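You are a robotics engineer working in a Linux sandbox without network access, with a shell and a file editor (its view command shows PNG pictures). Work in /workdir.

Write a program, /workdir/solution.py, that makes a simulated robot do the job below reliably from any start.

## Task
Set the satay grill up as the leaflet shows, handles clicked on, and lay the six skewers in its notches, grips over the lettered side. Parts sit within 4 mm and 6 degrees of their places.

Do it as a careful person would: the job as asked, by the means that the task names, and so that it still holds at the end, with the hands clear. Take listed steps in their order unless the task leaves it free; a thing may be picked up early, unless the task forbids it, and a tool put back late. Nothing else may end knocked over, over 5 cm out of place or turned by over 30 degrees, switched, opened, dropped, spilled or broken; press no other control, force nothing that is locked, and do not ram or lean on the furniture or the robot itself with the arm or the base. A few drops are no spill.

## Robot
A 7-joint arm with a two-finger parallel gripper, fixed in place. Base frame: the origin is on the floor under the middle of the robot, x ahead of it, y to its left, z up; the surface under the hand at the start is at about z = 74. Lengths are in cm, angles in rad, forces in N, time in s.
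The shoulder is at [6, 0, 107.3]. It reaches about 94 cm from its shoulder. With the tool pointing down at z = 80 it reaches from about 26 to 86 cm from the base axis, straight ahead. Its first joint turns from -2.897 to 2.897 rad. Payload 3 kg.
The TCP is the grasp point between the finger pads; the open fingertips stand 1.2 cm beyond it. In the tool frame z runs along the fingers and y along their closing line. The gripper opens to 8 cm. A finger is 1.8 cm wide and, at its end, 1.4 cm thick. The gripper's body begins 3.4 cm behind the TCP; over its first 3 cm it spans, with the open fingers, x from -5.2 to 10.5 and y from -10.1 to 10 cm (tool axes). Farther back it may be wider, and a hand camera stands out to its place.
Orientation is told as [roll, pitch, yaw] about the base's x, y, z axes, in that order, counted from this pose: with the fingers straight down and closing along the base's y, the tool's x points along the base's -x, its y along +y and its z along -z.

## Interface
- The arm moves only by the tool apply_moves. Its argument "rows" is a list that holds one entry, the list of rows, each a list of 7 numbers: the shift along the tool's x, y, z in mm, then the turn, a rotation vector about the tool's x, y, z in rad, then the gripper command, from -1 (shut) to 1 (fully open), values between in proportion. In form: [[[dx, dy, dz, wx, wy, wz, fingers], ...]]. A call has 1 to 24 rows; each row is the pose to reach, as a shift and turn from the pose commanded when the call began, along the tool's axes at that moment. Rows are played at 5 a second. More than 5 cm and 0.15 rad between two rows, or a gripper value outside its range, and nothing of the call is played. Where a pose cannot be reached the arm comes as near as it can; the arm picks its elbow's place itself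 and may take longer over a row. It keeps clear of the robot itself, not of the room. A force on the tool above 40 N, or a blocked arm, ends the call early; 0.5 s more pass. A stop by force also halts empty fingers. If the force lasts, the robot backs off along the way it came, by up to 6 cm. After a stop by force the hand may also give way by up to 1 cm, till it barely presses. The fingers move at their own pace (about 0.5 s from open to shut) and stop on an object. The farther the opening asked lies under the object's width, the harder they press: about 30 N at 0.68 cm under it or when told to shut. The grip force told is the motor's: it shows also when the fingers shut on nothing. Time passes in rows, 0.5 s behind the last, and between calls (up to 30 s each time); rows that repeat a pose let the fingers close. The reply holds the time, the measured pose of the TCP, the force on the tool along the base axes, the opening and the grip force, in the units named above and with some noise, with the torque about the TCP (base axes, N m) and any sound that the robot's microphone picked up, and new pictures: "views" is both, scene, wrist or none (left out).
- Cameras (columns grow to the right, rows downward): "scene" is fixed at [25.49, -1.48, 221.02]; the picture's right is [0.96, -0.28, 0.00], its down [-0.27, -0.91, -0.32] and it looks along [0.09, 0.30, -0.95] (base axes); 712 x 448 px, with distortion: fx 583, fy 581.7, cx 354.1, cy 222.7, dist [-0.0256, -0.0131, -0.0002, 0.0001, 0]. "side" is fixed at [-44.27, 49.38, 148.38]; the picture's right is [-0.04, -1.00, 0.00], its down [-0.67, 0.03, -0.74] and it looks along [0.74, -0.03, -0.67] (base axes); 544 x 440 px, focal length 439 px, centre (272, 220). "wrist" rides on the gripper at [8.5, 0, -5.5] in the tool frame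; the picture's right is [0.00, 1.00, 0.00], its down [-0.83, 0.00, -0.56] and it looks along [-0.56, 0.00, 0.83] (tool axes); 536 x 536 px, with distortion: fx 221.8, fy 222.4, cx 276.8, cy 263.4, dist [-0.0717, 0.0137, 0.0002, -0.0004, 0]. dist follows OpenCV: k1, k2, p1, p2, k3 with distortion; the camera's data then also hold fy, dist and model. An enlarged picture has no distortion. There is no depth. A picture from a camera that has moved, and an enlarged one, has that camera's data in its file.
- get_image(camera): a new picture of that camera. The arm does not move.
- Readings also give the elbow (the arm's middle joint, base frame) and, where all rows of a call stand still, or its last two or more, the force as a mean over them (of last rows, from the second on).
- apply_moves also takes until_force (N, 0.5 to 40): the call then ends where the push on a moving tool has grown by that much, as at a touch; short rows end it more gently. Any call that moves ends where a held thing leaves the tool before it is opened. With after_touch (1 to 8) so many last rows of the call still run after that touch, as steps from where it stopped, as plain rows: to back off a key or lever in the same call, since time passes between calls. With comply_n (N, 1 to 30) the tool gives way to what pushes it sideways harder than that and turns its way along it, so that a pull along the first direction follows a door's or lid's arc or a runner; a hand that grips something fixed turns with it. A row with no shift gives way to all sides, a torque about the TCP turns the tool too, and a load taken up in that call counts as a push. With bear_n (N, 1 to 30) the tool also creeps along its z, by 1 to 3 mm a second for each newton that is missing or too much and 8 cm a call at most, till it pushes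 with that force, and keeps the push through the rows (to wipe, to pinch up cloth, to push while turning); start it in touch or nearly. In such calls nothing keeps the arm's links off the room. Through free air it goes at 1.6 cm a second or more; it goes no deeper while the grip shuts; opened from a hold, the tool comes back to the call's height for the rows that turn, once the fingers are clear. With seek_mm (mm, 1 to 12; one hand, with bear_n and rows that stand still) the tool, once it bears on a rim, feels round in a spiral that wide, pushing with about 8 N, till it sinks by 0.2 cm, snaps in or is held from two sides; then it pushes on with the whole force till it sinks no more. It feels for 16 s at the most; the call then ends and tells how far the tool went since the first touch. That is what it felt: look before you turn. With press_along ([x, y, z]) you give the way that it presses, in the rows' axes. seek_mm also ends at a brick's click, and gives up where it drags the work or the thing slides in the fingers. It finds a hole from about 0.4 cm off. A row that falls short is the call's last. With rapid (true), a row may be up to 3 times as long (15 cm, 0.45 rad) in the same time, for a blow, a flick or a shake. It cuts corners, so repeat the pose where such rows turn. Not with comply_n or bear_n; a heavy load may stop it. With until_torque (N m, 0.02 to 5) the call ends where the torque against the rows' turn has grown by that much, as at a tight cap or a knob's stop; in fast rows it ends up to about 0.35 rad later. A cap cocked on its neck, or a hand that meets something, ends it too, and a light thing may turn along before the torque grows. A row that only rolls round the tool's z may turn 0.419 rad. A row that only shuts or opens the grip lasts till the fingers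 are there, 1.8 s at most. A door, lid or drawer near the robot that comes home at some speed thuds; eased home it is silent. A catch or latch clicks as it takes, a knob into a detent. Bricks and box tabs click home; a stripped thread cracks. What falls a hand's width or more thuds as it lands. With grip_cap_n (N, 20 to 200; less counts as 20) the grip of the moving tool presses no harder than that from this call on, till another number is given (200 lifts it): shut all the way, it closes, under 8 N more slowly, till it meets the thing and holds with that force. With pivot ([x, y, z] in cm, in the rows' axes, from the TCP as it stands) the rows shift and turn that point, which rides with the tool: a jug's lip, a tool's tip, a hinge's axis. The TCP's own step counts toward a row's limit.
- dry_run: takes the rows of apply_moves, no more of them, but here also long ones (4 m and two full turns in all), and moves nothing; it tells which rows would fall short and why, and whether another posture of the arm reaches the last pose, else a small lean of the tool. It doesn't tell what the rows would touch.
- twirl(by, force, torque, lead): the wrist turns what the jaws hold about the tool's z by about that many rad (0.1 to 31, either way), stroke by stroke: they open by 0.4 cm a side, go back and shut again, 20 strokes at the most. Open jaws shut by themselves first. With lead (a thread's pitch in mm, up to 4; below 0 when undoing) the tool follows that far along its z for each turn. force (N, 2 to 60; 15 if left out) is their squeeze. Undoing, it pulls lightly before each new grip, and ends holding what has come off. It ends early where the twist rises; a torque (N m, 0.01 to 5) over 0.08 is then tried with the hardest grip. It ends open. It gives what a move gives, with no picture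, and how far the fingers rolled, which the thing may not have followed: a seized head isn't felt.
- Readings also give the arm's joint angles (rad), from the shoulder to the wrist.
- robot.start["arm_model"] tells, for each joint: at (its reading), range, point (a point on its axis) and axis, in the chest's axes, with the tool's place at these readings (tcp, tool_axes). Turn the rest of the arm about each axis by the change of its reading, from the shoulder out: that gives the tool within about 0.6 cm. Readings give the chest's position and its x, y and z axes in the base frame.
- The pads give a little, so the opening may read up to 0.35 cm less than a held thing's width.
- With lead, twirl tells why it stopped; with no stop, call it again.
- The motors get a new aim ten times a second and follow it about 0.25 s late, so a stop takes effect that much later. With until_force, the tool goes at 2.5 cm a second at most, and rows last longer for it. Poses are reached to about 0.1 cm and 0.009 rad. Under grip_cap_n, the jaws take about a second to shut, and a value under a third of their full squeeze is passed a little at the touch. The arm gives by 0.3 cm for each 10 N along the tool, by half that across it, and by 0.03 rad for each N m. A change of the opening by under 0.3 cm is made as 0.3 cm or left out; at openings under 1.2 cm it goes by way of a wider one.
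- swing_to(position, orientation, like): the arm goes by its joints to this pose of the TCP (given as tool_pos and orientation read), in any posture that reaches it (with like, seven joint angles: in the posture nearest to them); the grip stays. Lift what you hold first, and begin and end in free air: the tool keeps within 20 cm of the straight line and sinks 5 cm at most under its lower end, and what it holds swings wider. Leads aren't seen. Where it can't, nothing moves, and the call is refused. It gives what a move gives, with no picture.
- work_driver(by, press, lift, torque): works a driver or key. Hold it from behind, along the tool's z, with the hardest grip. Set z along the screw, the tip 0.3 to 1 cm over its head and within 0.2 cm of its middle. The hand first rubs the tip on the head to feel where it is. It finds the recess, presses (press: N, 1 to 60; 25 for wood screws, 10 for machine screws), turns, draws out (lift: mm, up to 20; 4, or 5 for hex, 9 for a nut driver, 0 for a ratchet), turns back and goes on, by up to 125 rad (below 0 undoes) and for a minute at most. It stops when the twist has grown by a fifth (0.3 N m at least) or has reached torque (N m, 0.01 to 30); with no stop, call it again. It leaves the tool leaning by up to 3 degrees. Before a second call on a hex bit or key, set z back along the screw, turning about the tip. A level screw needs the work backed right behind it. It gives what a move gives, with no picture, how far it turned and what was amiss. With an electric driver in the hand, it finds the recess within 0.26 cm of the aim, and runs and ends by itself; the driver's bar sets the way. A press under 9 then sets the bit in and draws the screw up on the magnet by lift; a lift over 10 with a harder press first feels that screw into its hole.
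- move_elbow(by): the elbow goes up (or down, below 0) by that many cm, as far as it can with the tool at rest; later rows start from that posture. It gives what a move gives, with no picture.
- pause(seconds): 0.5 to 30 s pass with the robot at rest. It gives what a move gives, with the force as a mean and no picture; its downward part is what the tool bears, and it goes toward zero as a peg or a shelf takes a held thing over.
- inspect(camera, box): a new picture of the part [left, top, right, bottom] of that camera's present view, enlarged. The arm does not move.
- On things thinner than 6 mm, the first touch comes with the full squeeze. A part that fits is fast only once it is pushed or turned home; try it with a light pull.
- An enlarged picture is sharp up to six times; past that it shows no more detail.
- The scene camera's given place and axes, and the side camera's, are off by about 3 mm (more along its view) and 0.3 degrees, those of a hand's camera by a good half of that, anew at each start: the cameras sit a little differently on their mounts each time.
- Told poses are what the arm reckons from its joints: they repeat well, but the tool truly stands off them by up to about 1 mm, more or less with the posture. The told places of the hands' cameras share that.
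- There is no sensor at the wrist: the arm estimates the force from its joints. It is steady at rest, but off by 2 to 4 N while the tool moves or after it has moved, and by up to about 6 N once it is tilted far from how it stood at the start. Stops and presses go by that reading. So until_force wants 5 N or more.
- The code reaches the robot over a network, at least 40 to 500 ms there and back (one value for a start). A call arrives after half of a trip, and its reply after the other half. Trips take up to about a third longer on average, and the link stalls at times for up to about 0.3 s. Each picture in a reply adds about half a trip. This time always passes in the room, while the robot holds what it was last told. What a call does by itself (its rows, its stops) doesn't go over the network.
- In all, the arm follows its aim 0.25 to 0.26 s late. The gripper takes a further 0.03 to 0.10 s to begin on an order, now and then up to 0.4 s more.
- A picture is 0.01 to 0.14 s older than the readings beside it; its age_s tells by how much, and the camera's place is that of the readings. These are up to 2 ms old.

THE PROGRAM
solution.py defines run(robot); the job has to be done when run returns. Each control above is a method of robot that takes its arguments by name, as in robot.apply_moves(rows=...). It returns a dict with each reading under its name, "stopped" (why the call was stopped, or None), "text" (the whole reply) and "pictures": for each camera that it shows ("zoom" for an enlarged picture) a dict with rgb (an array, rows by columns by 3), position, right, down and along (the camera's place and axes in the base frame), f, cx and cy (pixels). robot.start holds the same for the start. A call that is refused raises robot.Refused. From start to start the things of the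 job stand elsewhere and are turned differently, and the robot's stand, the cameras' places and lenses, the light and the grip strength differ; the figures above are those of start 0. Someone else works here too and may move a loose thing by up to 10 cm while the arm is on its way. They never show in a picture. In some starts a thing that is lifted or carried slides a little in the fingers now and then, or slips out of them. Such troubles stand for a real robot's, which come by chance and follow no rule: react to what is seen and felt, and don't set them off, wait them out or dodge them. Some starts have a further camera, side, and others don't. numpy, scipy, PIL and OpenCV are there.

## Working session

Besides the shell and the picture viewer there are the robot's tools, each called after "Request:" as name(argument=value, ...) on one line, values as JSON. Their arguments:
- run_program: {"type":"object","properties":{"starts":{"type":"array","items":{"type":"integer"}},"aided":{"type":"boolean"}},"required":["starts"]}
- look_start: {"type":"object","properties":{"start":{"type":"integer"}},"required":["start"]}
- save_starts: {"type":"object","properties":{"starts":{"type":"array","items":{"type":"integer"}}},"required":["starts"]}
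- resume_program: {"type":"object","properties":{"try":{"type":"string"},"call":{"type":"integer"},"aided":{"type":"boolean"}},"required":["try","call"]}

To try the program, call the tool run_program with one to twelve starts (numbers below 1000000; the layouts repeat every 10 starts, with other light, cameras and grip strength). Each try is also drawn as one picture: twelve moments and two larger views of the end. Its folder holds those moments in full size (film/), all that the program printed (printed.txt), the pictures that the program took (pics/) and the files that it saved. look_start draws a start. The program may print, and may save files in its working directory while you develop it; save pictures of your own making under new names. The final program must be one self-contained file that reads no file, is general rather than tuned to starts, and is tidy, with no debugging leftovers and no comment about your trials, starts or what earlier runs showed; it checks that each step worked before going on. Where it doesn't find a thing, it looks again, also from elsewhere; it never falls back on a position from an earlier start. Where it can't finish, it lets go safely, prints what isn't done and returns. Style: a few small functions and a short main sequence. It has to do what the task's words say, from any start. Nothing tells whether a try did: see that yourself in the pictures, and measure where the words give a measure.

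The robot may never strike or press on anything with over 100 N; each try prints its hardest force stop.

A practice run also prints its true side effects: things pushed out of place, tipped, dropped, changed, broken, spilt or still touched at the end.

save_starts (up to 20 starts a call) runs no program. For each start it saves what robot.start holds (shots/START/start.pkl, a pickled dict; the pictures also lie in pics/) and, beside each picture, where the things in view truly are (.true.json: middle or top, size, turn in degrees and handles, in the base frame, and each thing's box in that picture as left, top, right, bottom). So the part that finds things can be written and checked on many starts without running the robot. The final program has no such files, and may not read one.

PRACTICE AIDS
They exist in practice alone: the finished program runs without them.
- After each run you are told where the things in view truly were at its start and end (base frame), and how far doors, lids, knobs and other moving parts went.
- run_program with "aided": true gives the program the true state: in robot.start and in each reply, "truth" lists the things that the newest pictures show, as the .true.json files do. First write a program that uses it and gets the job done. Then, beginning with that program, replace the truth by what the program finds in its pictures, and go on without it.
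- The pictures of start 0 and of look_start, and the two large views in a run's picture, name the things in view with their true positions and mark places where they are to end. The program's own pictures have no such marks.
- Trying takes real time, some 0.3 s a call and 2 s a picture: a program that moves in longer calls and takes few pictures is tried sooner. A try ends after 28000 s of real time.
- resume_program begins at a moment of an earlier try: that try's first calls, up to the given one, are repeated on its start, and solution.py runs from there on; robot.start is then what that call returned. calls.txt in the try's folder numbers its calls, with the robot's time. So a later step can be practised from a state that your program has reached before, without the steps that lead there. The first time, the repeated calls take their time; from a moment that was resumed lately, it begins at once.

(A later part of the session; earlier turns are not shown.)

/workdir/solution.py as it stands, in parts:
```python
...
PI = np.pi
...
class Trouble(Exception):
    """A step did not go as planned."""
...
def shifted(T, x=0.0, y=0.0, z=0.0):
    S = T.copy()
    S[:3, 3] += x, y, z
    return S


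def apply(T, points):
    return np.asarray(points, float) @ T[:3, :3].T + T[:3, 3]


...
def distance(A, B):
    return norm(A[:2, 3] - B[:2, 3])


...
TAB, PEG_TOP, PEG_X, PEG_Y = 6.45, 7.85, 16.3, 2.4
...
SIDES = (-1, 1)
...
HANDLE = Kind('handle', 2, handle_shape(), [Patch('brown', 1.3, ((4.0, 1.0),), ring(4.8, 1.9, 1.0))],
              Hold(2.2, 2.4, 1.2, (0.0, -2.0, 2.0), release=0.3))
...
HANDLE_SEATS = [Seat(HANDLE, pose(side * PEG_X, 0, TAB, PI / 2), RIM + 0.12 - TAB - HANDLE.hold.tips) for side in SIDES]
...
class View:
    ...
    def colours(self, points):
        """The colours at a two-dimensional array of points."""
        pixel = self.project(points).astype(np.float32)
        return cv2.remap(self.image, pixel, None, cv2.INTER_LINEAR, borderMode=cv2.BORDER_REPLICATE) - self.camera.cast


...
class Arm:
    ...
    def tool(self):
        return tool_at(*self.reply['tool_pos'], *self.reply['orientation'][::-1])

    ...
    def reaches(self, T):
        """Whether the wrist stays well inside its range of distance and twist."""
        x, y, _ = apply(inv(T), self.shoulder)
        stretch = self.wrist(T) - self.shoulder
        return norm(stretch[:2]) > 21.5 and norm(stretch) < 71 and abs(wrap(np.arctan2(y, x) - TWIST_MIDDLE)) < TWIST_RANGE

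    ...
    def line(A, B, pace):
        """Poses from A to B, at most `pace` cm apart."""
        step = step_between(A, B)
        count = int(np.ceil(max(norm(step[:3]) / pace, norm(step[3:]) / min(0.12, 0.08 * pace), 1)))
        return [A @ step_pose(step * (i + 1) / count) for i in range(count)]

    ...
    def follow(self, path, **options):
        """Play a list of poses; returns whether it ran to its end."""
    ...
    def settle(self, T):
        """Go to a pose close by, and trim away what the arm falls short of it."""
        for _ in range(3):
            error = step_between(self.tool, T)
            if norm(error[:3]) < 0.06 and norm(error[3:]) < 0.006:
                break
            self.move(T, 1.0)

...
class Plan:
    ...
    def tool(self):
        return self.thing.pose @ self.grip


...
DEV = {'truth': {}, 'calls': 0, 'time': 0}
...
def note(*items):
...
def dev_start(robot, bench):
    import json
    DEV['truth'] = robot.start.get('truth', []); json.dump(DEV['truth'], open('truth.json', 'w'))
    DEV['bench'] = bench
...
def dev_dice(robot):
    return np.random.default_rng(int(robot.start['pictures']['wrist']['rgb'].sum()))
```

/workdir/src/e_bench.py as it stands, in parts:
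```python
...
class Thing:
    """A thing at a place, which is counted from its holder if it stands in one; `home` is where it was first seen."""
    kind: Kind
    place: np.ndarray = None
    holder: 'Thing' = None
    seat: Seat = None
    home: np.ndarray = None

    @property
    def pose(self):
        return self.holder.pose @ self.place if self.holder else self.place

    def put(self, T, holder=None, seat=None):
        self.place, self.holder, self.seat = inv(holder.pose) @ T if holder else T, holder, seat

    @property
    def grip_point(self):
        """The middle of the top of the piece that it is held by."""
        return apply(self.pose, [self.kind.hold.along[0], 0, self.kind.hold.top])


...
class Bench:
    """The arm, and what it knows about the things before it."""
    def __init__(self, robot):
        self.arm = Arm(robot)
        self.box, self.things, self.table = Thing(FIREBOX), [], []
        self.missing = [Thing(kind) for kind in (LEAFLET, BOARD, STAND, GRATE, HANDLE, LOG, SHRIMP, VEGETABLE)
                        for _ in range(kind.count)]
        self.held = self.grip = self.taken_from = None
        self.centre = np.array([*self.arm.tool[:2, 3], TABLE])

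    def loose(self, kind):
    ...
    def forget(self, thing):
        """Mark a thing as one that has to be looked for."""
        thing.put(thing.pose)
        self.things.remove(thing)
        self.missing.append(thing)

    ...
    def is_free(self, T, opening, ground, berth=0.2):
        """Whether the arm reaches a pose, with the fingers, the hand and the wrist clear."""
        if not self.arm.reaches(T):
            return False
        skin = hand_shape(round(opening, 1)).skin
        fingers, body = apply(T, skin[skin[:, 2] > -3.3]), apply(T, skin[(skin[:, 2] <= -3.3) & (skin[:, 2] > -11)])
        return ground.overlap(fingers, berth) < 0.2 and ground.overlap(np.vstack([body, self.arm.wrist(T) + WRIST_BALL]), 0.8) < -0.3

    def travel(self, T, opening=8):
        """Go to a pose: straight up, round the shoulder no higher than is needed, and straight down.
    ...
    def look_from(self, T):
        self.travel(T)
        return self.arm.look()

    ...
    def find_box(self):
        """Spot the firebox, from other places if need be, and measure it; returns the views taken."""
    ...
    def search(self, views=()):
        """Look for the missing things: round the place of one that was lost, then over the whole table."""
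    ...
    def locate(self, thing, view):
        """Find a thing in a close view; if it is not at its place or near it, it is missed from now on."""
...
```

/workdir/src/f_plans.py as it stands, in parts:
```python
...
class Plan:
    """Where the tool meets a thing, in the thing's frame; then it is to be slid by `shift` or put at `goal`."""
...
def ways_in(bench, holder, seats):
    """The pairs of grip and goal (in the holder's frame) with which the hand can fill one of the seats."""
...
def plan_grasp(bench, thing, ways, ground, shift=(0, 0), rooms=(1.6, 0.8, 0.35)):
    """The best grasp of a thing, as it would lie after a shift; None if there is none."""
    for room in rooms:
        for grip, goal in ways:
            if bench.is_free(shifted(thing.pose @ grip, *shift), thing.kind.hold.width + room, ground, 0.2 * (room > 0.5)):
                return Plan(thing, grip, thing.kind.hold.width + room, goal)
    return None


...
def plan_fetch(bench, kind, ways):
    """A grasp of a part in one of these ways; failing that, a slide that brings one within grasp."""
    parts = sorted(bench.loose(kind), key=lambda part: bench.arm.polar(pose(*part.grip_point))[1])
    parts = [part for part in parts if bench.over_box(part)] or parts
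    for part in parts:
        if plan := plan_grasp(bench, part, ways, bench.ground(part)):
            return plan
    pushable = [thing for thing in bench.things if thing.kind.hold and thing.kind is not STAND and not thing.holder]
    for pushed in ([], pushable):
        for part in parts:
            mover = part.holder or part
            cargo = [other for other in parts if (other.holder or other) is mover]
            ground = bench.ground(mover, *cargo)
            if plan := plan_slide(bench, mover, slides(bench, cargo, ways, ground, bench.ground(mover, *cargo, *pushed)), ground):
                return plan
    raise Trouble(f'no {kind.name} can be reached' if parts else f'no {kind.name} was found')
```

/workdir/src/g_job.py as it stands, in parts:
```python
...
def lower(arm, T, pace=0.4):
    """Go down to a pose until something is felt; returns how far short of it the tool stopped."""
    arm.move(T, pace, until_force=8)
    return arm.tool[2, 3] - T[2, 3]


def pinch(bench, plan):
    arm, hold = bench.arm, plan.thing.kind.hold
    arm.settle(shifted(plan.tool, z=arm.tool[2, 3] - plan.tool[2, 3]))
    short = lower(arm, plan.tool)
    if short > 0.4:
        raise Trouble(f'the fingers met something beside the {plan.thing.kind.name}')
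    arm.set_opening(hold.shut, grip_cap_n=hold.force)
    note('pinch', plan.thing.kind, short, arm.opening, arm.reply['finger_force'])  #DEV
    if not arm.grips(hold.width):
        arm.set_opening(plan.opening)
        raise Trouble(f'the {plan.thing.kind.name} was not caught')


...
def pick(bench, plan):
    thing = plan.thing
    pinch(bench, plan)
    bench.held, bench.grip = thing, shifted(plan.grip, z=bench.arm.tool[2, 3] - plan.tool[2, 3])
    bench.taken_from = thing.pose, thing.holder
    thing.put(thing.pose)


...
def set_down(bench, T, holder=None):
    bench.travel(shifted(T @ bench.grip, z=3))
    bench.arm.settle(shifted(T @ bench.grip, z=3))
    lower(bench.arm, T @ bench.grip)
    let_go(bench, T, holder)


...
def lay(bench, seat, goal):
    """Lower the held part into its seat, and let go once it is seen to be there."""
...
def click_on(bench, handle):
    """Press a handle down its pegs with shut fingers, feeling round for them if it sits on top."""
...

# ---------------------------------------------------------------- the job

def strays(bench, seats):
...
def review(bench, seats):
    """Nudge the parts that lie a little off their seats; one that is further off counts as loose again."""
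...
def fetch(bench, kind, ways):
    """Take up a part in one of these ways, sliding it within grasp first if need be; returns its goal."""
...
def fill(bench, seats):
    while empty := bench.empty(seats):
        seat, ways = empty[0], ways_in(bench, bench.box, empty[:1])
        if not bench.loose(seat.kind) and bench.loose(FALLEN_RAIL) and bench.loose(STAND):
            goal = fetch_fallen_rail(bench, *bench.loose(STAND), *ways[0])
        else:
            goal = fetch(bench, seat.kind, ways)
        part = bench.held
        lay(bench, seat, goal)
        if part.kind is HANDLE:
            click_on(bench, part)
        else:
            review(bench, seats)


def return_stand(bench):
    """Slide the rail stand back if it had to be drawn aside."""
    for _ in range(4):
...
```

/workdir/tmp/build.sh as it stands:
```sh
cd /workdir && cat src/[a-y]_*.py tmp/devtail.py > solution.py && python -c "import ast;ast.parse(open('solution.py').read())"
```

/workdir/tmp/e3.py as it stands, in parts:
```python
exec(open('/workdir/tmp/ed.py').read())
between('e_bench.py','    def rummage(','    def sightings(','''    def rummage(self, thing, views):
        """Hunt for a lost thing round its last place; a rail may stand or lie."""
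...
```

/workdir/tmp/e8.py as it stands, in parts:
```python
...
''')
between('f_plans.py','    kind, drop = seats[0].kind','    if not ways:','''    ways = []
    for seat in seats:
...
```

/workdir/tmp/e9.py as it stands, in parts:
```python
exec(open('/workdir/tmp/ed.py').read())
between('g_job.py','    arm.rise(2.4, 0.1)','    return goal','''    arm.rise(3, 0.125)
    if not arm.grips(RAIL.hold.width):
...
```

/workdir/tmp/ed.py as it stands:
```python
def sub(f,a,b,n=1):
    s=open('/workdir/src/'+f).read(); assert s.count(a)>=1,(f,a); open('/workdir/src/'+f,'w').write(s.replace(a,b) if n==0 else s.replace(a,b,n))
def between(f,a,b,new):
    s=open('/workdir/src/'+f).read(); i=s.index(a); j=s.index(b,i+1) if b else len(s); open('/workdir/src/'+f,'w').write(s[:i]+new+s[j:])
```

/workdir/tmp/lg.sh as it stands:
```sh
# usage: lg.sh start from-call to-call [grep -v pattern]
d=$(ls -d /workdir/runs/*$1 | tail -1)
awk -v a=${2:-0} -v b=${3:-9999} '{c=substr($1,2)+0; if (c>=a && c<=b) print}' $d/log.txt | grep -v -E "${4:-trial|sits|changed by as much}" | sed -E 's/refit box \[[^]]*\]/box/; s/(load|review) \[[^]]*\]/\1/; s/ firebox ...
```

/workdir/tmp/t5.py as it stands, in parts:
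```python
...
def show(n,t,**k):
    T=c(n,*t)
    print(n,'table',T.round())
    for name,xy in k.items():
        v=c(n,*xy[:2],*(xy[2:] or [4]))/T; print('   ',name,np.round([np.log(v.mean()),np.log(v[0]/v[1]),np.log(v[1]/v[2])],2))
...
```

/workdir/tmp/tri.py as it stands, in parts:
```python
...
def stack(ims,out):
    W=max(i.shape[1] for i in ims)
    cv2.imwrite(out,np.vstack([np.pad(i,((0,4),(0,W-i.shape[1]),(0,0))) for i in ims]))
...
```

View /workdir/tmp/a.png

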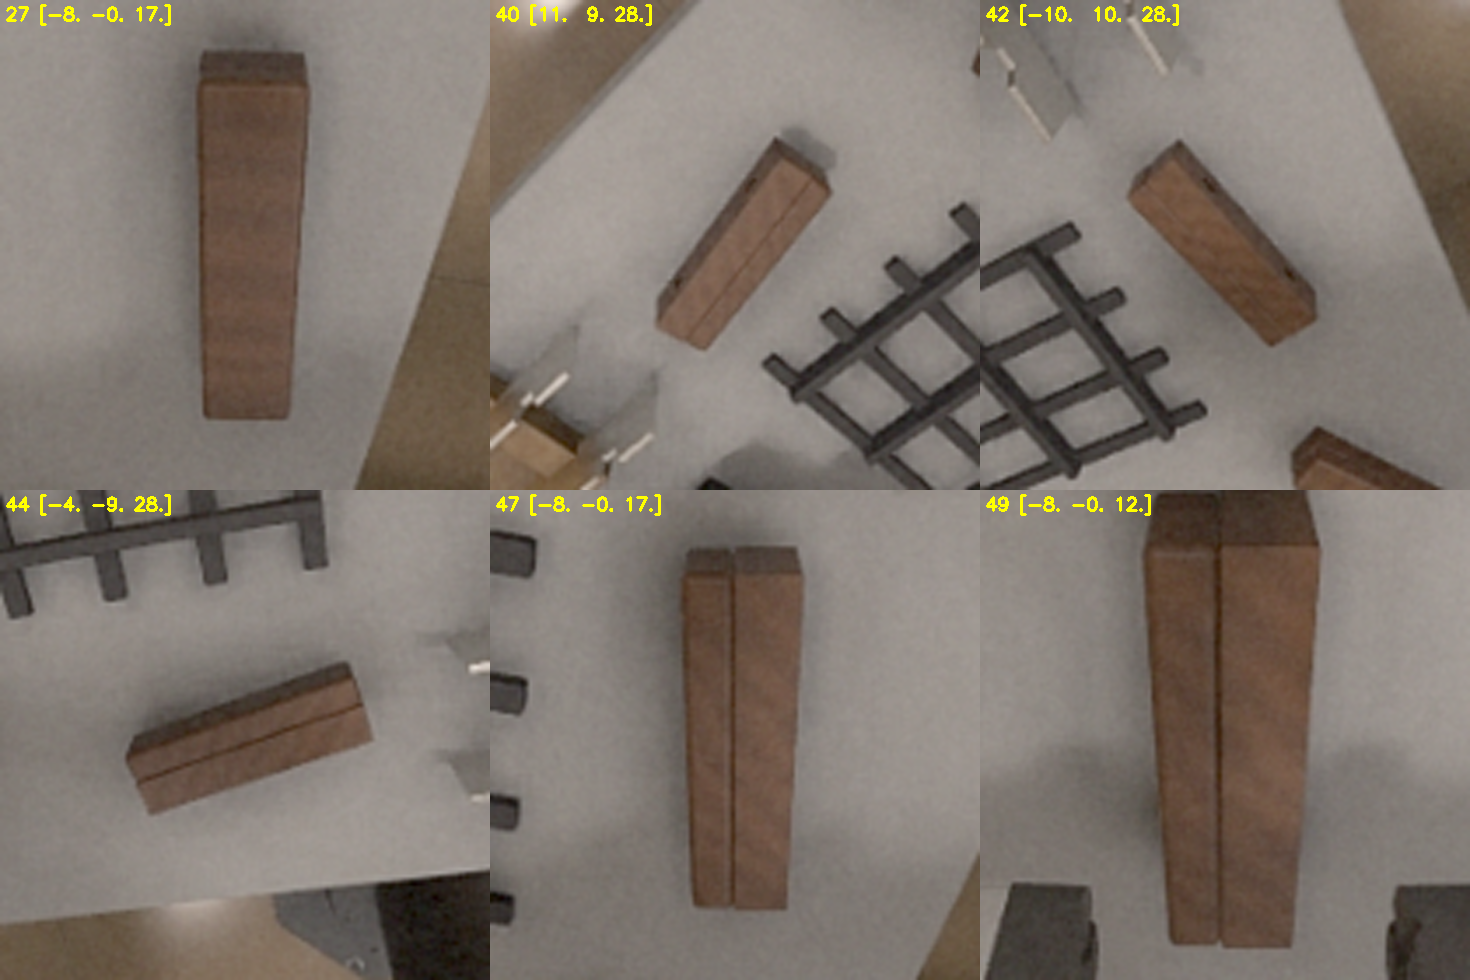

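```bash
cd /workdir; cat tmp/mkresume.py; cat tmp/x4.py | head -40; cat tmp/x_drop.py
```

```text
# usage: mkresume.py run_start look_call experiment.py : solution.py = build + state at that look + experiment
exec(open('/workdir/tmp/dev.py').read())
L=Looks(sys.argv[1]); r=L.rows[L.calls.index(int(sys.argv[2]))]; b,v=replay(L,r[0])
first=[q[6] for q in L.rows if q[6] and len(q[6]['things'])>10][0]
table=[c[:2].round(1).tolist() for n,P,h in first['things'] if h is None for c in apply(np.array(P),KINDS[n].shape.solids[0].corners)]
home=[P for n,P,h in first['things'] if n=='rail stand'][0]
st=dict(r[6],mount=r[5] if r[1]=='wrist' else None,greys={n:[g.tolist() for g in c.greys[:7]] for n,c in L.cams.items()},table=table,home=home,shoulder=b.arm.shoulder.tolist(),calls=r[0])
os.system('sh /workdir/tmp/build.sh')
open('/workdir/solution.py','a').write('\nSTATE='+repr(st)+'''
def dev_resume(robot):
    class R: start = dict(robot.start, pictures={'wrist': 0, 'scene': 0}, arm_model={'point': [0, 0]}, **{'chest position': STATE['shoulder']})
    b = Bench(R); b.arm.robot = robot; b.arm.reply = robot.pause(seconds=0.5); b.missing = []; dev_start(robot, b)
    K = {k.name: k for k in (FIREBOX, LEAFLET, BOARD, STAND, GRATE, HANDLE, LOG, RAIL, FALLEN_RAIL, SHRIMP, VEGETABLE)}
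    b.things = [Thing(K[n], np.array(P)) for n, P, h in STATE['things']]
    for t, (n, P, h) in zip(b.things, STATE['things']):
        t.holder = None if h is None else b.things[h]
        t.home = np.array(STATE['home']) if t.kind is STAND else t.place
        if h == 0: t.seat = min((s for s in SEATS if s.kind is t.kind), key=lambda s: distance(s.place, t.place))
    b.box = b.things[0]; b.centre = np.array(STATE['centre']); b.table = STATE['table']
    b.arm.cameras['wrist'].mount = np.array(STATE['mount'])
    for n, g in STATE['greys'].items(): b.arm.cameras[n].greys = [np.array(x) for x in g]
    return b
'''+open(sys.argv[3]).read())
def run(robot):
    bench = dev_resume(robot); arm = bench.arm; stand = bench.loose(STAND)[0]; rail = bench.loose(FALLEN_RAIL)[0]
    for i in range(6):
        try:
            fetch_fallen_rail(bench, stand, *ways_in(bench, bench.box, RAIL_SEATS[:1])[0])
            arm.rise(1); yaw = heading(arm.tool @ DOWN)
            arm.move(pose(50.5, 39, 75.0, yaw, roll=24 * DEG * np.sign(np.sin(yaw)) * -1) @ tool_at(0, 0, 3.5), 1.0)
            arm.set_opening(6); arm.rise(6)
        except Trouble as t:
            note('TROUBLE', t); arm.set_opening(6); arm.rise(8)
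        bench.held = None; v = bench.look_from(tool_at(48, 38, 90, 83 * DEG))
        t = [t for t in DEV['truth'] if 'rail' in t['name'] and t['centre'][2] < 80][0]
        f = max((fit(FALLEN_RAIL.shape, pose(*t['centre'][:2], 74.05, t['yaw'] * DEG + a), [v], FLAT) for a in (0, PI)), key=lambda f: f.support)
        note('NOW', f, t['tilt']); rail.kind = FALLEN_RAIL; rail.put(f.pose)
        bench.locate(stand, v); note("STAND", stand.pose)
def run(robot):
    bench = Bench(robot); dev_start(robot, bench); dice = dev_dice(robot)
    dev_drops({'rail': [int(dice.choice([1, 1, 2, 2, 3, 5]))], 'handle': [int(dice.choice([1, 2, 2, 3, 7]))] * 2})
    bench.search(bench.find_box())
    stand = bench.loose(STAND)[0]
    bench.things += [Thing(RAIL, slot, stand) for slot in STAND_SLOTS]
    for seat in (HANDLE_SEATS[0], HANDLE_SEATS[0], RAIL_SEATS[0]):
        try:
            plan = fetch(bench, seat); lay(bench, seat, plan.goal)
        except Trouble as t:
            note('TROUBLE', t); thing = bench.held; free_hand(bench); bench.arm.asked_opening = 8
            if thing: [bench.look_from(T) for T in bench.viewpoints(thing.pose)]
    print([(t['name'][-6:], t['centre'][2], t['tilt']) for t in robot.get_image(camera='scene')['truth'] if 'handle' in t['name'] or 'rail' in t['name']])
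```

```bash
cd /workdir; grep -l "press" runs/0[1-4]*_start*/log.txt | wc -l; cat runs/0[2-4]*_start*/log.txt | grep -c "press True"; grep "press False" runs/0[1-4]*_start*/log.txt | cut -c1-120; cat runs/039*/calls.txt runs/040*/calls.txt | grep -c seek_mm; python - <<'EOF'
exec(open('/workdir/tmp/ed.py').read())
sub('e_bench.py','''    home: np.ndarray = None

    @property
    def pose''','''    home: np.ndarray = None
    was_lost: bool = False

    @property
    def pose''')
sub('e_bench.py','''        thing.put(thing.pose)
        self.things.remove(thing)''','''        thing.put(thing.pose)
        thing.was_lost = True
        self.things.remove(thing)''')
sub('e_bench.py','''        self.held = self.grip = self.taken_from = None
''','''        self.held = self.grip = self.taken_from = None
        self.bumps = []
''')
s=open('/workdir/src/e_bench.py').read()
s+='''

def hole_contrast(handle, view, side):
    """How dark the places of the two peg holes are on a side of a handle, or on its top (side 0)."""
    x, y = np.meshgrid(np.arange(-3.6, 3.6, 0.1), np.arange(-0.5, 0.6, 0.1))
    face = handle @ pose(z=1.15, roll=-side * PI / 2) @ pose(z=1.15)
    light = view.colours(apply(face, np.stack([x, y, 0 * x], -1)))[..., 0]
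    darkness = np.median(light, axis=1, keepdims=True) - light
    return min(darkness[np.abs(x - end * PEG_Y) < 0.5].max() for end in SIDES)
'''
open('/workdir/src/e_bench.py','w').write(s)
sub('f_plans.py','''    for room in rooms:
        for grip, goal in ways:
            if bench.is_free(shifted(thing.pose @ grip, *shift), thing.kind.hold.width + room, ground, 0.2 * (room > 0.5)):
                return Plan(thing, grip, thing.kind.hold.width + room, goal)
    return None''','''    for room, (grip, goal) in itertools.product(rooms, ways):
        T, opening = shifted(thing.pose @ grip, *shift), thing.kind.hold.width + room
        if all(distance(T, bump) > 1.8 for bump in bench.bumps) and bench.is_free(T, opening, ground, 0.2 * (room > 0.5)):
            return Plan(thing, grip, opening, goal)
    return None''')
sub('f_plans.py','''"""The best grasp of a thing, as it would lie after a shift; None if there is none."""''','''"""The best grasp of a thing as it would lie after a shift, away from where the hand has bumped; None if there is none."""''')
sub('f_plans.py','''    raise Trouble(f'no {kind.name} can be reached' ''','''    bench.bumps.clear()
    raise Trouble(f'no {kind.name} can be reached' ''')
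sub('g_job.py','''    if short > 0.4:
        raise''','''    if short > 0.4:
        bench.bumps.append(arm.tool)
        raise''')
sub('g_job.py','''    bench.taken_from = thing.pose, thing.holder
''','''    bench.taken_from, bench.bumps = (thing.pose, thing.holder), []
''')
sub('g_job.py','''# ---------------------------------------------------------------- the job
''','''def tip_over(bench, handle, grip, side):
    """Roll a handle a quarter turn towards a side, with the pad of one open finger."""
    arm = bench.arm
    path = [handle.pose @ pose(0, side * y, z) @ grip for y, z in ((0.8, 0.2), (1.3, 0.3), (2.1, 1.0), (3.0, 1.45), (3.9, 1.5))]
    bench.travel(shifted(path[0], z=2), 4.8)
    arm.settle(shifted(path[0], z=2))
    if lower(arm, path[0]) > 0.4:
        raise Trouble('the fingers met something beside the handle')
    arm.follow([T for A, B in zip(path, path[1:]) for T in arm.line(A, B, 0.25)], until_force=15)
    handle.put(handle.pose @ pose(0, side * 2.4))


def set_upright(bench, handle):
    """Put the held handle down where it was first seen, and tip it until no holes show."""
    grip = shifted(bench.grip, x=-bench.grip[0, 3])
    set_down(bench, max((handle.home, handle.home @ pose(yaw=PI)), key=lambda T: bench.arm.reaches(T @ grip)))
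    for _ in range(5):
        contrast = {}
        for side in SIDES:
            view = bench.look_from(handle.pose @ pose(0, 10 * side, 9) @ grip)
            bench.locate(handle, view)
            contrast[side] = max(hole_contrast(handle.pose, view, face) for face in (side, 0))
            note('holes', side, *(hole_contrast(handle.pose, view, face) for face in (side, 0)))  #DEV
        if max(contrast.values()) < 0.25:
            handle.was_lost = False
            return
        tip_over(bench, handle, grip, max(contrast, key=contrast.get))
    raise Trouble('a handle does not come upright')


# ---------------------------------------------------------------- the job
''')
sub('g_job.py','''        part = bench.held
        lay(bench, seat, goal)
        if part.kind is HANDLE:
            click_on(bench, part)
        else:
            review(bench, seats)
''','''        part = bench.held
        if part.kind is not HANDLE:
            lay(bench, seat, goal)
            review(bench, seats)
        elif part.was_lost:
            set_upright(bench, part)
        else:
            lay(bench, seat, goal)
            click_on(bench, part)
''')
EOF
cat > tmp/x5.py <<'EOF'
def run(robot):
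    bench = Bench(robot); dev_start(robot, bench); arm = bench.arm; dice = dev_dice(robot)
    bench.search(bench.find_box())
    fetch(bench, HANDLE, ways_in(bench, bench.box, HANDLE_SEATS[:1])); handle = bench.held
    grip = shifted(bench.grip, x=-bench.grip[0, 3]); set_down(bench, handle.pose)
    way = int(dice.choice(SIDES))
    try:
        for turn in (way, way, -way, -way, -way, way, 0):
            for side in SIDES:
                view = bench.look_from(handle.pose @ pose(0, 10 * side, 9) @ grip)
                bench.locate(handle, view)
                note('holes', side, *(hole_contrast(handle.pose, view, face) for face in (side, 0)))
            if turn: note('TIP', turn); tip_over(bench, handle, grip, turn)
    except Trouble as t: note('TROUBLE', t)
EOF
sh tmp/build.sh; cat tmp/x5.py >> solution.py
```

```text
61
93
runs/018_start44/log.txt:[106 180s] press False 2.372 [-1.2, -3.4, 6.9]
runs/018_start44/log.txt:[108 187s] press False 2.382 [-1.0, -3.5, 5.3]
runs/024_start48/log.txt:[87 171s] press False 1.261 [-1.3, -1.3, 3.4]
runs/024_start48/log.txt:[89 178s] press False 1.261 [0.1, -0.9, 2.8]
runs/027_start73/log.txt:[48 119s] press False 1.063 [-0.2, 0.2, 3.7]
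runs/027_start73/log.txt:[52 138s] press False 1.083 [-3.0, -1.6, 5.8]
runs/040_start95/log.txt:[70 140s] press False 1.141 [-0.9, 2.1, 1.5]
runs/040_start95/log.txt:[74 163s] press False 1.131 [1.9, -0.1, 8.0]
0
```

Request:
run_program(starts=[95,22,33], aided=true)

```text
start 95: the program ran to its end; ended at 173 s after 106 calls; force stops 0; side effects: none; picture: runs/041_start95/film.png
truly, at the start (base frame, cm): grill firebox middle [47.7, 41.4, 79.1], turned -40.0 degrees; fire grate middle [31.5, 60.9, 76.2], turned 46.0 degrees; charcoal log middle [5.0, 70.5, 75.7], turned -13.0 degrees; charcoal log middle [19.4, 74.0, 75.7], turned -112.0 degrees; charcoal log middle [51.3, 59.7, 75.7], turned -41.0 degrees; charcoal log middle [44.1, 78.2, 75.7], turned -141.0 degrees; notched rail middle [33.6, 29.8, 76.3], turned -44.0 degrees; notched rail middle [36.6, 33.0, 76.3], turned -44.0 degrees; shrimp skewer middle [60.2, 1.9, 75.5], turned 45.0 degrees; vegetable skewer middle [74.5, 16.4, 75.6], turned 45.0 degrees; shrimp skewer middle [63.8, 5.5, 75.5], turned 45.0 degrees; shrimp skewer middle [67.3, 9.2, 75.5], turned 45.0 degrees; vegetable skewer middle [82.7, 22.6, 75.4], turned -103.0 degrees; shrimp skewer middle [70.9, 12.8, 75.5], turned 45.0 degrees; grill handle middle [9.2, 56.0, 75.2], turned 76.0 degrees; grill handle middle [18.1, 43.9, 75.2], turned 54.0 degrees
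truly, at the end (base frame, cm): grill firebox middle [47.7, 41.4, 79.1], turned -40.0 degrees; fire grate middle [31.5, 60.9, 76.2], turned 46.0 degrees; charcoal log middle [5.0, 70.5, 75.7], turned -13.0 degrees; charcoal log middle [19.4, 74.0, 75.7], turned -112.0 degrees; charcoal log middle [51.3, 59.7, 75.7], turned -41.0 degrees; charcoal log middle [44.1, 78.2, 75.7], turned -141.0 degrees; notched rail middle [33.6, 29.8, 76.3], turned -44.0 degrees; notched rail middle [36.6, 33.0, 76.3], turned -44.0 degrees; shrimp skewer middle [60.2, 1.9, 75.5], turned 45.0 degrees; vegetable skewer middle [74.5, 16.4, 75.6], turned 45.0 degrees; shrimp skewer middle [63.8, 5.5, 75.5], turned 45.0 degrees; shrimp skewer middle [67.3, 9.2, 75.5], turned 45.0 degrees; vegetable skewer middle [82.7, 22.6, 75.4], turned -103.0 degrees; shrimp skewer middle [70.9, 12.8, 75.5], turned 45.0 degrees; grill handle middle [9.2, 56.0, 75.2], turned 76.0 degrees; grill handle middle [17.7, 43.5, 75.2], turned 52.0 degrees

start 22: the program ran to its end; ended at 190 s after 116 calls; force stops 0; side effects: none; picture: runs/041_start22/film.png
truly, at the start (base frame, cm): grill firebox middle [46.8, 34.4, 79.1], turned -51.0 degrees; fire grate middle [28.2, 53.8, 76.2], turned 49.0 degrees; charcoal log middle [5.3, 55.6, 75.7], turned -61.0 degrees; charcoal log middle [43.1, 79.4, 75.7], turned -140.0 degrees; charcoal log middle [37.4, 74.4, 75.7], turned -138.0 degrees; charcoal log middle [58.0, 48.3, 75.7], turned 3.0 degrees; notched rail middle [37.1, 17.5, 76.3], turned -50.0 degrees; notched rail middle [40.4, 20.3, 76.3], turned -50.0 degrees; shrimp skewer middle [58.3, -5.4, 75.1], turned -142.0 degrees; vegetable skewer middle [75.6, 11.9,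 75.6], turned 40.0 degrees; shrimp skewer middle [63.8, 2.1, 75.5], turned 40.0 degrees; shrimp skewer middle [67.7, 5.4, 75.5], turned 40.0 degrees; vegetable skewer middle [72.2, 37.4, 74.8], turned -136.0 degrees; shrimp skewer middle [71.7, 8.7, 75.5], turned 40.0 degrees; grill handle middle [16.0, 39.3, 75.2], turned 79.0 degrees; grill handle middle [17.9, 60.5, 75.2], turned 118.0 degrees
truly, at the end (base frame, cm): grill firebox middle [46.8, 34.4, 79.1], turned -51.0 degrees; fire grate middle [28.2, 53.8, 76.2], turned 49.0 degrees; charcoal log middle [5.3, 55.6, 75.7], turned -61.0 degrees; charcoal log middle [43.1, 79.4, 75.7], turned -140.0 degrees; charcoal log middle [37.4, 74.4, 75.7], turned -138.0 degrees; charcoal log middle [58.0, 48.3, 75.7], turned 3.0 degrees; notched rail middle [37.1, 17.5, 76.3], turned -50.0 degrees; notched rail middle [40.4, 20.3, 76.3], turned -50.0 degrees; shrimp skewer middle [58.3, -5.4, 75.1], turned -142.0 degrees; vegetable skewer middle [75.6, 11.9, 75.6], turned 40.0 degrees; shrimp skewer middle [63.8, 2.1, 75.5], turned 40.0 degrees; shrimp skewer middle [67.7, 5.4, 75.5], turned 40.0 degrees; vegetable skewer middle [72.2, 37.4, 74.8], turned -136.0 degrees; shrimp skewer middle [71.7, 8.7, 75.5], turned 40.0 degrees; grill handle middle [16.0, 39.4, 75.2], turned 78.0 degrees; grill handle middle [17.9, 60.5, 75.2], turned 118.0 degrees

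start 33: the program ran to its end; ended at 207 s after 113 calls; force stops 0; side effects: none; picture: runs/041_start33/film.png
truly, at the start (base frame, cm): grill firebox middle [52.0, 14.6, 79.1], turned -92.0 degrees; fire grate middle [53.0, 41.7, 76.2], turned 0.0 degrees; charcoal log middle [44.6, 60.5, 75.7], turned -143.0 degrees; charcoal log middle [71.4, 31.9, 75.7], turned 77.0 degrees; charcoal log middle [56.3, 57.8, 75.7], turned -175.0 degrees; charcoal log middle [66.7, 57.7, 75.7], turned 74.0 degrees; notched rail middle [35.3, 18.3, 76.3], turned -91.0 degrees; notched rail middle [39.7, 18.2, 76.3], turned -91.0 degrees; shrimp skewer middle [36.0, -12.8, 75.5], turned 2.0 degrees; vegetable skewer middle [69.2, 13.7, 74.8], turned -163.0 degrees; shrimp skewer middle [42.3, -18.3, 75.5], turned -3.0 degrees; shrimp skewer middle [47.4, -18.5, 75.5], turned -3.0 degrees; vegetable skewer middle [60.3, -21.4, 75.6], turned 2.0 degrees; shrimp skewer middle [52.5, -18.7, 75.5], turned -3.0 degrees; grill handle middle [34.5, 48.6, 75.2], turned -21.0 degrees; grill handle middle [33.1, 63.1, 75.2], turned 53.0 degrees
truly, at the end (base frame, cm): grill firebox middle [52.0, 14.6, 79.1], turned -92.0 degrees; fire grate middle [53.0, 41.7, 76.2], turned 0.0 degrees; charcoal log middle [44.6, 60.5, 75.7], turned -143.0 degrees; charcoal log middle [71.4, 31.9, 75.7], turned 77.0 degrees; charcoal log middle [56.3, 57.8, 75.7], turned -175.0 degrees; charcoal log middle [66.7, 57.7, 75.7], turned 74.0 degrees; notched rail middle [35.3, 18.3, 76.3], turned -91.0 degrees; notched rail middle [39.7, 18.2, 76.3], turned -91.0 degrees; shrimp skewer middle [36.0, -12.8, 75.5], turned 2.0 degrees; vegetable skewer middle [69.2, 13.7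, 74.8], turned -163.0 degrees; shrimp skewer middle [42.3, -18.3, 75.5], turned -3.0 degrees; shrimp skewer middle [47.4, -18.5, 75.5], turned -3.0 degrees; vegetable skewer middle [60.3, -21.4, 75.6], turned 2.0 degrees; shrimp skewer middle [52.5, -18.7, 75.5], turned -3.0 degrees; grill handle middle [35.1, 48.3, 75.2], turned -22.0 degrees; grill handle middle [33.1, 63.1, 75.2], turned 53.0 degrees
```

```bash
cd /workdir; for s in 95 22 33; do echo == $s; W=150 sh tmp/lg.sh 041_start$s 30 999 "trial|sits|refit box" | sed -E 's/; the commanded pose now lies.*got//' | head -44; done
```

```text
== 95
[32] pinch handle 0.035 2.120 42.100
[42] locate [17.93 43.78 74.07 143.68 0.09 0.01] s=1.00 n=100 err=[0. 0.1 0.1 -0.3] handle
[42] holes -1 0.074 0.022
[44] locate [18.03 43.8 74.06 143.37 0.11 -0.02] s=1.00 n=100 err=[-0.1 0.1 0.1 -0.6] handle
[44] holes 1 0.065 0.059
[44] TIP -1
[53] locate [18.56 44.62 74.05 143.31 0.15 0.] s=1.00 n=100 err=[0. 0.1 0. 0.3] handle
[53] holes -1 0.194 0.029
[55] locate [18.61 44.68 74.05 142.94 0.17 -0.02] s=1.00 n=100 err=[0. 0. 0. -0.1] handle
[55] holes 1 0.154 0.061
[55] TIP -1
[63] locate [19.01 45.25 74.02 143.05 0.02 0.02] s=1.00 n=100 err=[0. 0.2 0. 0.] handle
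[63] holes -1 0.148 0.044
[65] locate [19.12 45.36 74.02 142.98 0.03 0.] s=1.00 n=100 err=[0. 0. 0. 0.] handle
[65] holes 1 0.102 0.045
[65] TIP 1
[75] locate [18.39 44.46 74.02 143.02 0.05 0.02] s=0.99 n=100 err=[0. 0.2 0. 0.] handle
[75] holes -1 0.090 0.035
[77] locate [18.5 44.55 74.01 142.87 0.05 0.] s=1.00 n=100 err=[0. 0. 0. -0.1] handle
[77] holes 1 0.091 0.079
[77] TIP 1
[84] locate [17.74 43.59 74.01 142.57 0.06 0.01] s=1.00 n=100 err=[0. 0.1 0. -0.4] handle
[84] holes -1 0.345 0.018
[86] locate [17.84 43.69 74.01 142.46 0.07 -0.01] s=1.00 n=100 err=[0. 0. 0. -0.5] handle
[86] holes 1 0.079 0.078
[86] TIP 1
[93] locate [16.98 42.61 74. 142.64 0.08 0.01] s=1.00 n=100 err=[0. 0.1 0. -0.4] handle
[93] holes -1 0.079 0.009
[95] locate [17.08 42.7 74. 142.55 0.09 -0.01] s=1.00 n=100 err=[0. 0. 0. -0.5] handle
[95] holes 1 0.110 0.048
[95] TIP -1
[104] locate [17.58 43.41 74.02 142.07 0.02 0.02] s=0.99 n=100 err=[0. 0.1 0. 0.1] handle
[104] holes -1 0.164 0.024
[106] locate [17.68 43.47 74.02 141.96 0.04 0.] s=1.00 n=100 err=[0. 0. 0. 0.] handle
[106] holes 1 0.080 0.058
== 22
[33] pinch handle -0.024 2.130 31.100
[39] reply stopped in row 8: the force on the tool changed by as much as was asked; the commanded pose now lies on the row's line, as far along as the
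[44] locate [15.98 39.29 74.1 169.41 0.07 -0.05] s=0.99 n=100 err=[0. 0. 0.1 0.4] handle
[44] holes -1 0.066 -0.007
[46] locate [15.99 39.35 74.08 169. 0.12 -0.09] s=1.00 n=100 err=[0. 0. 0.1 0.] handle
[46] holes 1 0.078 0.075
[46] TIP -1
[56] locate [16.17 40.43 74.08 169.3 0.17 -0.07] s=1.00 n=100 err=[0. 0.1 0.1 0.3] handle
[56] holes -1 0.047 -0.006
[58] locate [16.18 40.56 74.07 168.88 0.18 -0.1] s=1.00 n=100 err=[0. 0. 0.1 -0.1] handle
[58] holes 1 0.043 0.074
[58] TIP -1
[66] locate [16.38 41.6 74.06 169.42 0.23 -0.08] s=1.00 n=97 err=[0. 0. 0.1 0.4] handle
[66] holes -1 -0.034 -0.002
[68] locate [16.4 41.7 74.06 168.84 0.25 -0.11] s=1.00 n=97 err=[0. -0.1 0.1 -0.2] handle
[68] holes 1 0.066 0.064
[68] TIP 1
[78] locate [16.13 40.38 74.05 169.05 0.27 -0.1] s=0.99 n=100 err=[0. 0. 0. 0.] handle
[78] holes -1 -0.007 -0.001
[80] locate [16.15 40.51 74.05 168.63 0.28 -0.13] s=1.00 n=100 err=[0. -0.1 0. -0.4] handle
[80] holes 1 0.063 0.059
[80] TIP 1
[90] locate [15.92 39.23 74.04 168.95 0.3 -0.12] s=1.00 n=100 err=[0. 0.1 0. 0.] handle
[90] holes -1 0.028 -0.010
[92] locate [15.93 39.41 74.04 168.49 0.3 -0.15] s=1.00 n=100 err=[0. -0.1 0. -0.5] handle
[92] holes 1 0.092 0.077
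[92] TIP 1
[102] locate [15.69 38.07 74.03 168.7 0.3 -0.14] s=0.98 n=100 err=[0. 0. 0. 0.7] handle
[102] holes -1 0.084 -0.012
[104] locate [15.69 38.23 74.03 168.19 0.3 -0.16] s=1.00 n=100 err=[0. -0.1 0. 0.2] handle
[104] holes 1 0.078 0.072
[104] TIP -1
[114] locate [15.93 39.39 74.03 168.46 0.31 -0.15] s=1.00 n=100 err=[0.1 0. 0. 0.5] handle
[114] holes -1 0.012 -0.009
[116] locate [15.95 39.58 74.02 167.93 0.32 -0.18] s=1.00 n=100 err=[0.1 -0.2 0. -0.1] handle
[116] holes 1 0.062 0.072
== 33
[32] pinch handle 0.056 2.120 30.700
[40] locate [34.41 48.73 74.03 68.57 0.12 -0.02] s=1.00 n=100 err=[0.1 0. 0. -0.4] handle
[40] holes -1 0.054 -0.019
[42] locate [34.57 48.68 74.04 68.64 0.11 -0.02] s=1.00 n=100 err=[0.1 -0.1 0. -0.4] handle
[42] holes 1 0.062 0.054
[42] TIP -1
[52] locate [35.52 48.25 74.04 68.4 0.12 -0.02] s=1.00 n=100 err=[0.2 0. 0. 0.4] handle
[52] holes -1 0.198 -0.016
[54] locate [35.7 48.17 74.04 68.43 0.11 -0.02] s=1.00 n=100 err=[0.1 -0.2 0. 0.4] handle
[54] holes 1 0.068 0.060
[54] TIP -1
[64] locate [36.72 47.78 74.04 68.45 0.11 -0.02] s=1.00 n=100 err=[0.2 0. 0. -0.5] handle
[64] holes -1 0.114 -0.016
[66] locate [36.84 47.66 74.04 68.59 0.11 -0.02] s=1.00 n=100 err=[0.1 -0.1 0. -0.4] handle
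[66] holes 1 0.142 0.066
[66] TIP 1
[76] locate [35.69 48.16 74.04 68.24 0.11 -0.02] s=1.00 n=100 err=[0.1 -0.1 0. 0.2] handle
[76] holes -1 0.115 -0.051
[78] locate [35.8 48.1 74.04 68.32 0.1 -0.03] s=1.00 n=100 err=[0.1 -0.2 0. 0.3] handle
[78] holes 1 0.068 0.046
[78] TIP 1
[87] locate [34.83 48.51 74.04 68.09 0.11 -0.03] s=1.00 n=100 err=[0.1 0. 0. 0.1] handle
[87] holes -1 0.088 -0.025
[89] locate [34.97 48.41 74.03 68.16 0.12 -0.04] s=1.00 n=100 err=[0.1 -0.2 0. 0.2] handle
[89] holes 1 0.077 0.054
[89] TIP 1
[99] locate [33.91 48.88 74.03 67.96 0.13 -0.04] s=1.00 n=100 err=[0.1 0. 0. 0.] handle
[99] holes -1 0.168 -0.035
[101] locate [34.04 48.81 74.03 67.96 0.13 -0.04] s=1.00 n=100 err=[0.1 -0.1 0. 0.] handle
[101] holes 1 0.084 0.067
[101] TIP -1
[111] locate [35.1 48.37 74.03 67.57 0.13 -0.04] s=1.00 n=100 err=[0.1 0. 0. -0.4] handle
[111] holes -1 0.130 -0.006
[113] locate [35.28 48.3 74.03 67.59 0.12 -0.05] s=1.00 n=100 err=[0.1 -0.2 0. -0.4] handle
[113] holes 1 0.106 0.051
```

```bash
cd /workdir; python - <<'EOF'
exec(open('/workdir/tmp/ed.py').read())
between('g_job.py','def tip_over','def set_upright','''def tip_over(bench, handle, grip, side, lap=0.45, way=((0.6, 0.0), (1.2, -0.25), (1.7, -0.9), (3.2, -0.9))):
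    """Roll a handle a quarter turn towards a side, by bearing on its edge with one open finger."""
    arm, opening = bench.arm, 5.0
    edge = handle.pose @ pose(0, side * (1.15 - lap - opening / 2), 1.1) @ grip
    bench.travel(shifted(edge, z=1), opening)
    arm.settle(shifted(edge, z=1))
    if not 0.2 < lower(arm, shifted(edge, z=-0.7), 0.1) < 1.2:
        raise Trouble('the edge of the handle was not felt')
    note('felt', arm.tool[2, 3] - edge[2, 3], arm.reply['force'])  #DEV
    path = [shifted(arm.tool, *handle.pose[:3, :3] @ [0, side * y, z]) for y, z in ((0, 0), *way)]
    arm.follow([T for A, B in zip(path, path[1:]) for T in arm.line(A, B, 0.2)], until_force=25)
    handle.put(handle.pose @ pose(0, side * 2.0))


''')
EOF
cat > tmp/x5.py <<'EOF'
def run(robot):
    bench = Bench(robot); dev_start(robot, bench); arm = bench.arm; dice = dev_dice(robot)
    bench.search(bench.find_box())
    fetch(bench, HANDLE, ways_in(bench, bench.box, HANDLE_SEATS[:1])); handle = bench.held
    grip = shifted(bench.grip, x=-bench.grip[0, 3]); set_down(bench, handle.pose)
    way = int(dice.choice(SIDES))
    for turn, lap in zip((way, -way, -way, -way, way, way, way, -way, 0), (0.45, 0.45, 0.3, 0.3, 0.6, 0.6, 0.45, 0.45, 0)):
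        try:
            for side in SIDES:
                view = bench.look_from(handle.pose @ pose(0, 10 * side, 9) @ grip)
                bench.locate(handle, view)
                note('holes', side, *(hole_contrast(handle.pose, view, face) for face in (side, 0)))
            if turn: note('TIP', turn, lap); tip_over(bench, handle, grip, turn, lap)
        except Trouble as t: note('TROUBLE', t)
EOF
sh tmp/build.sh; cat tmp/x5.py >> solution.py
```

```text
(no output)
```

Request:
run_program(starts=[95,22], aided=true)

```text
start 95: the program ran to its end; ended at 228 s after 135 calls; force stops 0; side effects: none; picture: runs/042_start95/film.png
truly, at the start (base frame, cm): grill firebox middle [47.7, 41.4, 79.1], turned -40.0 degrees; fire grate middle [31.5, 60.9, 76.2], turned 46.0 degrees; charcoal log middle [5.0, 70.5, 75.7], turned -13.0 degrees; charcoal log middle [19.4, 74.0, 75.7], turned -112.0 degrees; charcoal log middle [51.3, 59.7, 75.7], turned -41.0 degrees; charcoal log middle [44.1, 78.2, 75.7], turned -141.0 degrees; notched rail middle [33.6, 29.8, 76.3], turned -44.0 degrees; notched rail middle [36.6, 33.0, 76.3], turned -44.0 degrees; shrimp skewer middle [60.2, 1.9, 75.5], turned 45.0 degrees; vegetable skewer middle [74.5, 16.4, 75.6], turned 45.0 degrees; shrimp skewer middle [63.8, 5.5, 75.5], turned 45.0 degrees; shrimp skewer middle [67.3, 9.2, 75.5], turned 45.0 degrees; vegetable skewer middle [82.7, 22.6, 75.4], turned -103.0 degrees; shrimp skewer middle [70.9, 12.8, 75.5], turned 45.0 degrees; grill handle middle [9.2, 56.0, 75.2], turned 76.0 degrees; grill handle middle [18.1, 43.9, 75.2], turned 54.0 degrees
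truly, at the end (base frame, cm): grill firebox middle [47.7, 41.4, 79.1], turned -40.0 degrees; fire grate middle [31.5, 60.9, 76.2], turned 46.0 degrees; charcoal log middle [5.0, 70.5, 75.7], turned -13.0 degrees; charcoal log middle [19.4, 74.0, 75.7], turned -112.0 degrees; charcoal log middle [51.3, 59.7, 75.7], turned -41.0 degrees; charcoal log middle [44.1, 78.2, 75.7], turned -141.0 degrees; notched rail middle [33.6, 29.8, 76.3], turned -44.0 degrees; notched rail middle [36.6, 33.0, 76.3], turned -44.0 degrees; shrimp skewer middle [60.2, 1.9, 75.5], turned 45.0 degrees; vegetable skewer middle [74.5, 16.4, 75.6], turned 45.0 degrees; shrimp skewer middle [63.8, 5.5, 75.5], turned 45.0 degrees; shrimp skewer middle [67.3, 9.2, 75.5], turned 45.0 degrees; vegetable skewer middle [82.7, 22.6, 75.4], turned -103.0 degrees; shrimp skewer middle [70.9, 12.8, 75.5], turned 45.0 degrees; grill handle middle [9.2, 56.0, 75.2], turned 76.0 degrees; grill handle middle [17.6, 43.3, 75.2], turned 52.0 degrees

start 22: the program ran to its end; ended at 239 s after 138 calls; force stops 0; side effects: none; picture: runs/042_start22/film.png
truly, at the start (base frame, cm): grill firebox middle [46.8, 34.4, 79.1], turned -51.0 degrees; fire grate middle [28.2, 53.8, 76.2], turned 49.0 degrees; charcoal log middle [5.3, 55.6, 75.7], turned -61.0 degrees; charcoal log middle [43.1, 79.4, 75.7], turned -140.0 degrees; charcoal log middle [37.4, 74.4, 75.7], turned -138.0 degrees; charcoal log middle [58.0, 48.3, 75.7], turned 3.0 degrees; notched rail middle [37.1, 17.5, 76.3], turned -50.0 degrees; notched rail middle [40.4, 20.3, 76.3], turned -50.0 degrees; shrimp skewer middle [58.3, -5.4, 75.1], turned -142.0 degrees; vegetable skewer middle [75.6, 11.9,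 75.6], turned 40.0 degrees; shrimp skewer middle [63.8, 2.1, 75.5], turned 40.0 degrees; shrimp skewer middle [67.7, 5.4, 75.5], turned 40.0 degrees; vegetable skewer middle [72.2, 37.4, 74.8], turned -136.0 degrees; shrimp skewer middle [71.7, 8.7, 75.5], turned 40.0 degrees; grill handle middle [16.0, 39.3, 75.2], turned 79.0 degrees; grill handle middle [17.9, 60.5, 75.2], turned 118.0 degrees
truly, at the end (base frame, cm): grill firebox middle [46.8, 34.4, 79.1], turned -51.0 degrees; fire grate middle [28.2, 53.8, 76.2], turned 49.0 degrees; charcoal log middle [5.3, 55.6, 75.7], turned -61.0 degrees; charcoal log middle [43.1, 79.4, 75.7], turned -140.0 degrees; charcoal log middle [37.4, 74.4, 75.7], turned -138.0 degrees; charcoal log middle [58.0, 48.3, 75.7], turned 3.0 degrees; notched rail middle [37.1, 17.5, 76.3], turned -50.0 degrees; notched rail middle [40.4, 20.3, 76.3], turned -50.0 degrees; shrimp skewer middle [58.3, -5.4, 75.1], turned -142.0 degrees; vegetable skewer middle [75.6, 11.9, 75.6], turned 40.0 degrees; shrimp skewer middle [63.8, 2.1, 75.5], turned 40.0 degrees; shrimp skewer middle [67.7, 5.4, 75.5], turned 40.0 degrees; vegetable skewer middle [72.2, 37.4, 74.8], turned -136.0 degrees; shrimp skewer middle [71.7, 8.7, 75.5], turned 40.0 degrees; grill handle middle [15.8, 39.0, 75.2], turned 80.0 degrees; grill handle middle [17.9, 60.5, 75.2], turned 118.0 degrees
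```

```bash
cd /workdir; for s in 95 22; do echo == $s; W=150 sh tmp/lg.sh 042_start$s 40 999 "trial|sits|refit box|changed by as" | sed -E 's/ s=.*err=\[[^]]*\]//; s/^\[[0-9]+\] //; s/ handle$//; s/locate \[([^ ]+ [^ ]+) [^ ]+ ([^ ]+) [^]]*\]/@\1 a\2/' | tr '\n' ';' | sed 's/TIP/\nTIP/g'; echo; done
```

```text
== 95
@17.99 43.71 a143.6;holes -1 0.117 0.014;@18.1 43.78 a143.32;holes 1 0.069 0.049;
TIP -1 0.450;felt 0.074 [-1.1, 0.6, 0.8];@18.01 43.69 a143.53;holes -1 0.145 0.039;@18.07 43.8 a143.37;holes 1 0.118 0.067;
TIP 1 0.450;felt 0.125 [-0.5, 1.6, 1.1];@17.91 43.65 a143.38;holes -1 0.090 0.042;@18.03 43.66 a143.22;holes 1 0.104 0.067;
TIP 1 0.300;felt 0.123 [-1.1, 0.8, 1.5];@17.81 43.47 a142.76;holes -1 0.087 0.023;@17.91 43.56 a142.63;holes 1 0.092 0.071;
TIP 1 0.300;felt 0.091 [-0.9, 0.2, 2.3];@17.58 43.36 a142.8;holes -1 0.151 0.035;@17.68 43.4 a142.62;holes 1 0.111 0.046;
TIP -1 0.600;felt 0.113 [-1.1, 0.7, 0.8];@17.49 43.27 a142.49;holes -1 0.184 0.036;@17.6 43.39 a142.32;holes 1 0.058 0.049;
TIP -1 0.600;felt 0.105 [-0.9, -0.1, 0.6];@17.41 43.11 a142.18;holes -1 0.142 0.034;@17.53 43.22 a142.07;holes 1 0.079 0.050;
TIP -1 0.450;felt 0.103 [0.3, 1.1, 1.8];@17.49 43.21 a142.19;holes -1 0.150 0.012;@17.62 43.31 a142.05;holes 1 0.058 0.069;
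TIP 1 0.450;felt 0.135 [-0.7, 1.3, 0.4];@17.51 43.2 a142.19;holes -1 0.050 0.007;@17.6 43.25 a142.01;holes 1 0.098 0.041;
== 22
@15.96 39.22 a169.37;holes -1 0.023 -0.002;@15.96 39.31 a169.06;holes 1 0.083 0.066;
TIP -1 0.450;felt 0.090 [-0.2, -0.5, 0.7];@15.97 39.28 a169.42;holes -1 0.020 -0.005;@16. 39.43 a169.23;holes 1 0.057 0.062;
TIP 1 0.450;felt 0.125 [2.2, -0.7, 0.4];@15.84 39.24 a169.57;holes -1 0.040 0.021;@15.87 39.35 a169.36;holes 1 0.056 0.069;
TIP 1 0.300;felt 0.145 [2.3, 0.7, 0.3];@15.79 39.02 a169.42;holes -1 0.060 -0.006;@15.8 39.18 a169.22;holes 1 0.038 0.073;
TIP 1 0.300;felt 0.133 [-0.4, -0.5, 5.6];@15.73 38.92 a169.6;holes -1 0.043 0.003;@15.79 39.04 a169.34;holes 1 0.071 0.065;
TIP -1 0.600;felt 0.134 [2.6, 2.2, -0.9];@15.76 38.9 a169.56;holes -1 0.040 -0.009;@15.77 39.08 a169.38;holes 1 0.104 0.075;
TIP -1 0.600;felt 0.124 [0.7, 0.4, 0.0];@15.76 38.9 a169.62;holes -1 0.025 -0.005;@15.78 39.09 a169.41;holes 1 0.054 0.055;
TIP -1 0.450;felt 0.146 [0.5, -1.7, 2.5];@15.79 39.02 a169.86;holes -1 0.059 -0.015;@15.81 39.19 a169.6;holes 1 0.046 0.064;
TIP 1 0.450;felt 0.157 [0.1, 1.0, 1.3];@15.77 38.97 a169.86;holes -1 0.013 0.024;@15.81 39.09 a169.63;holes 1 0.065 0.066;
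```

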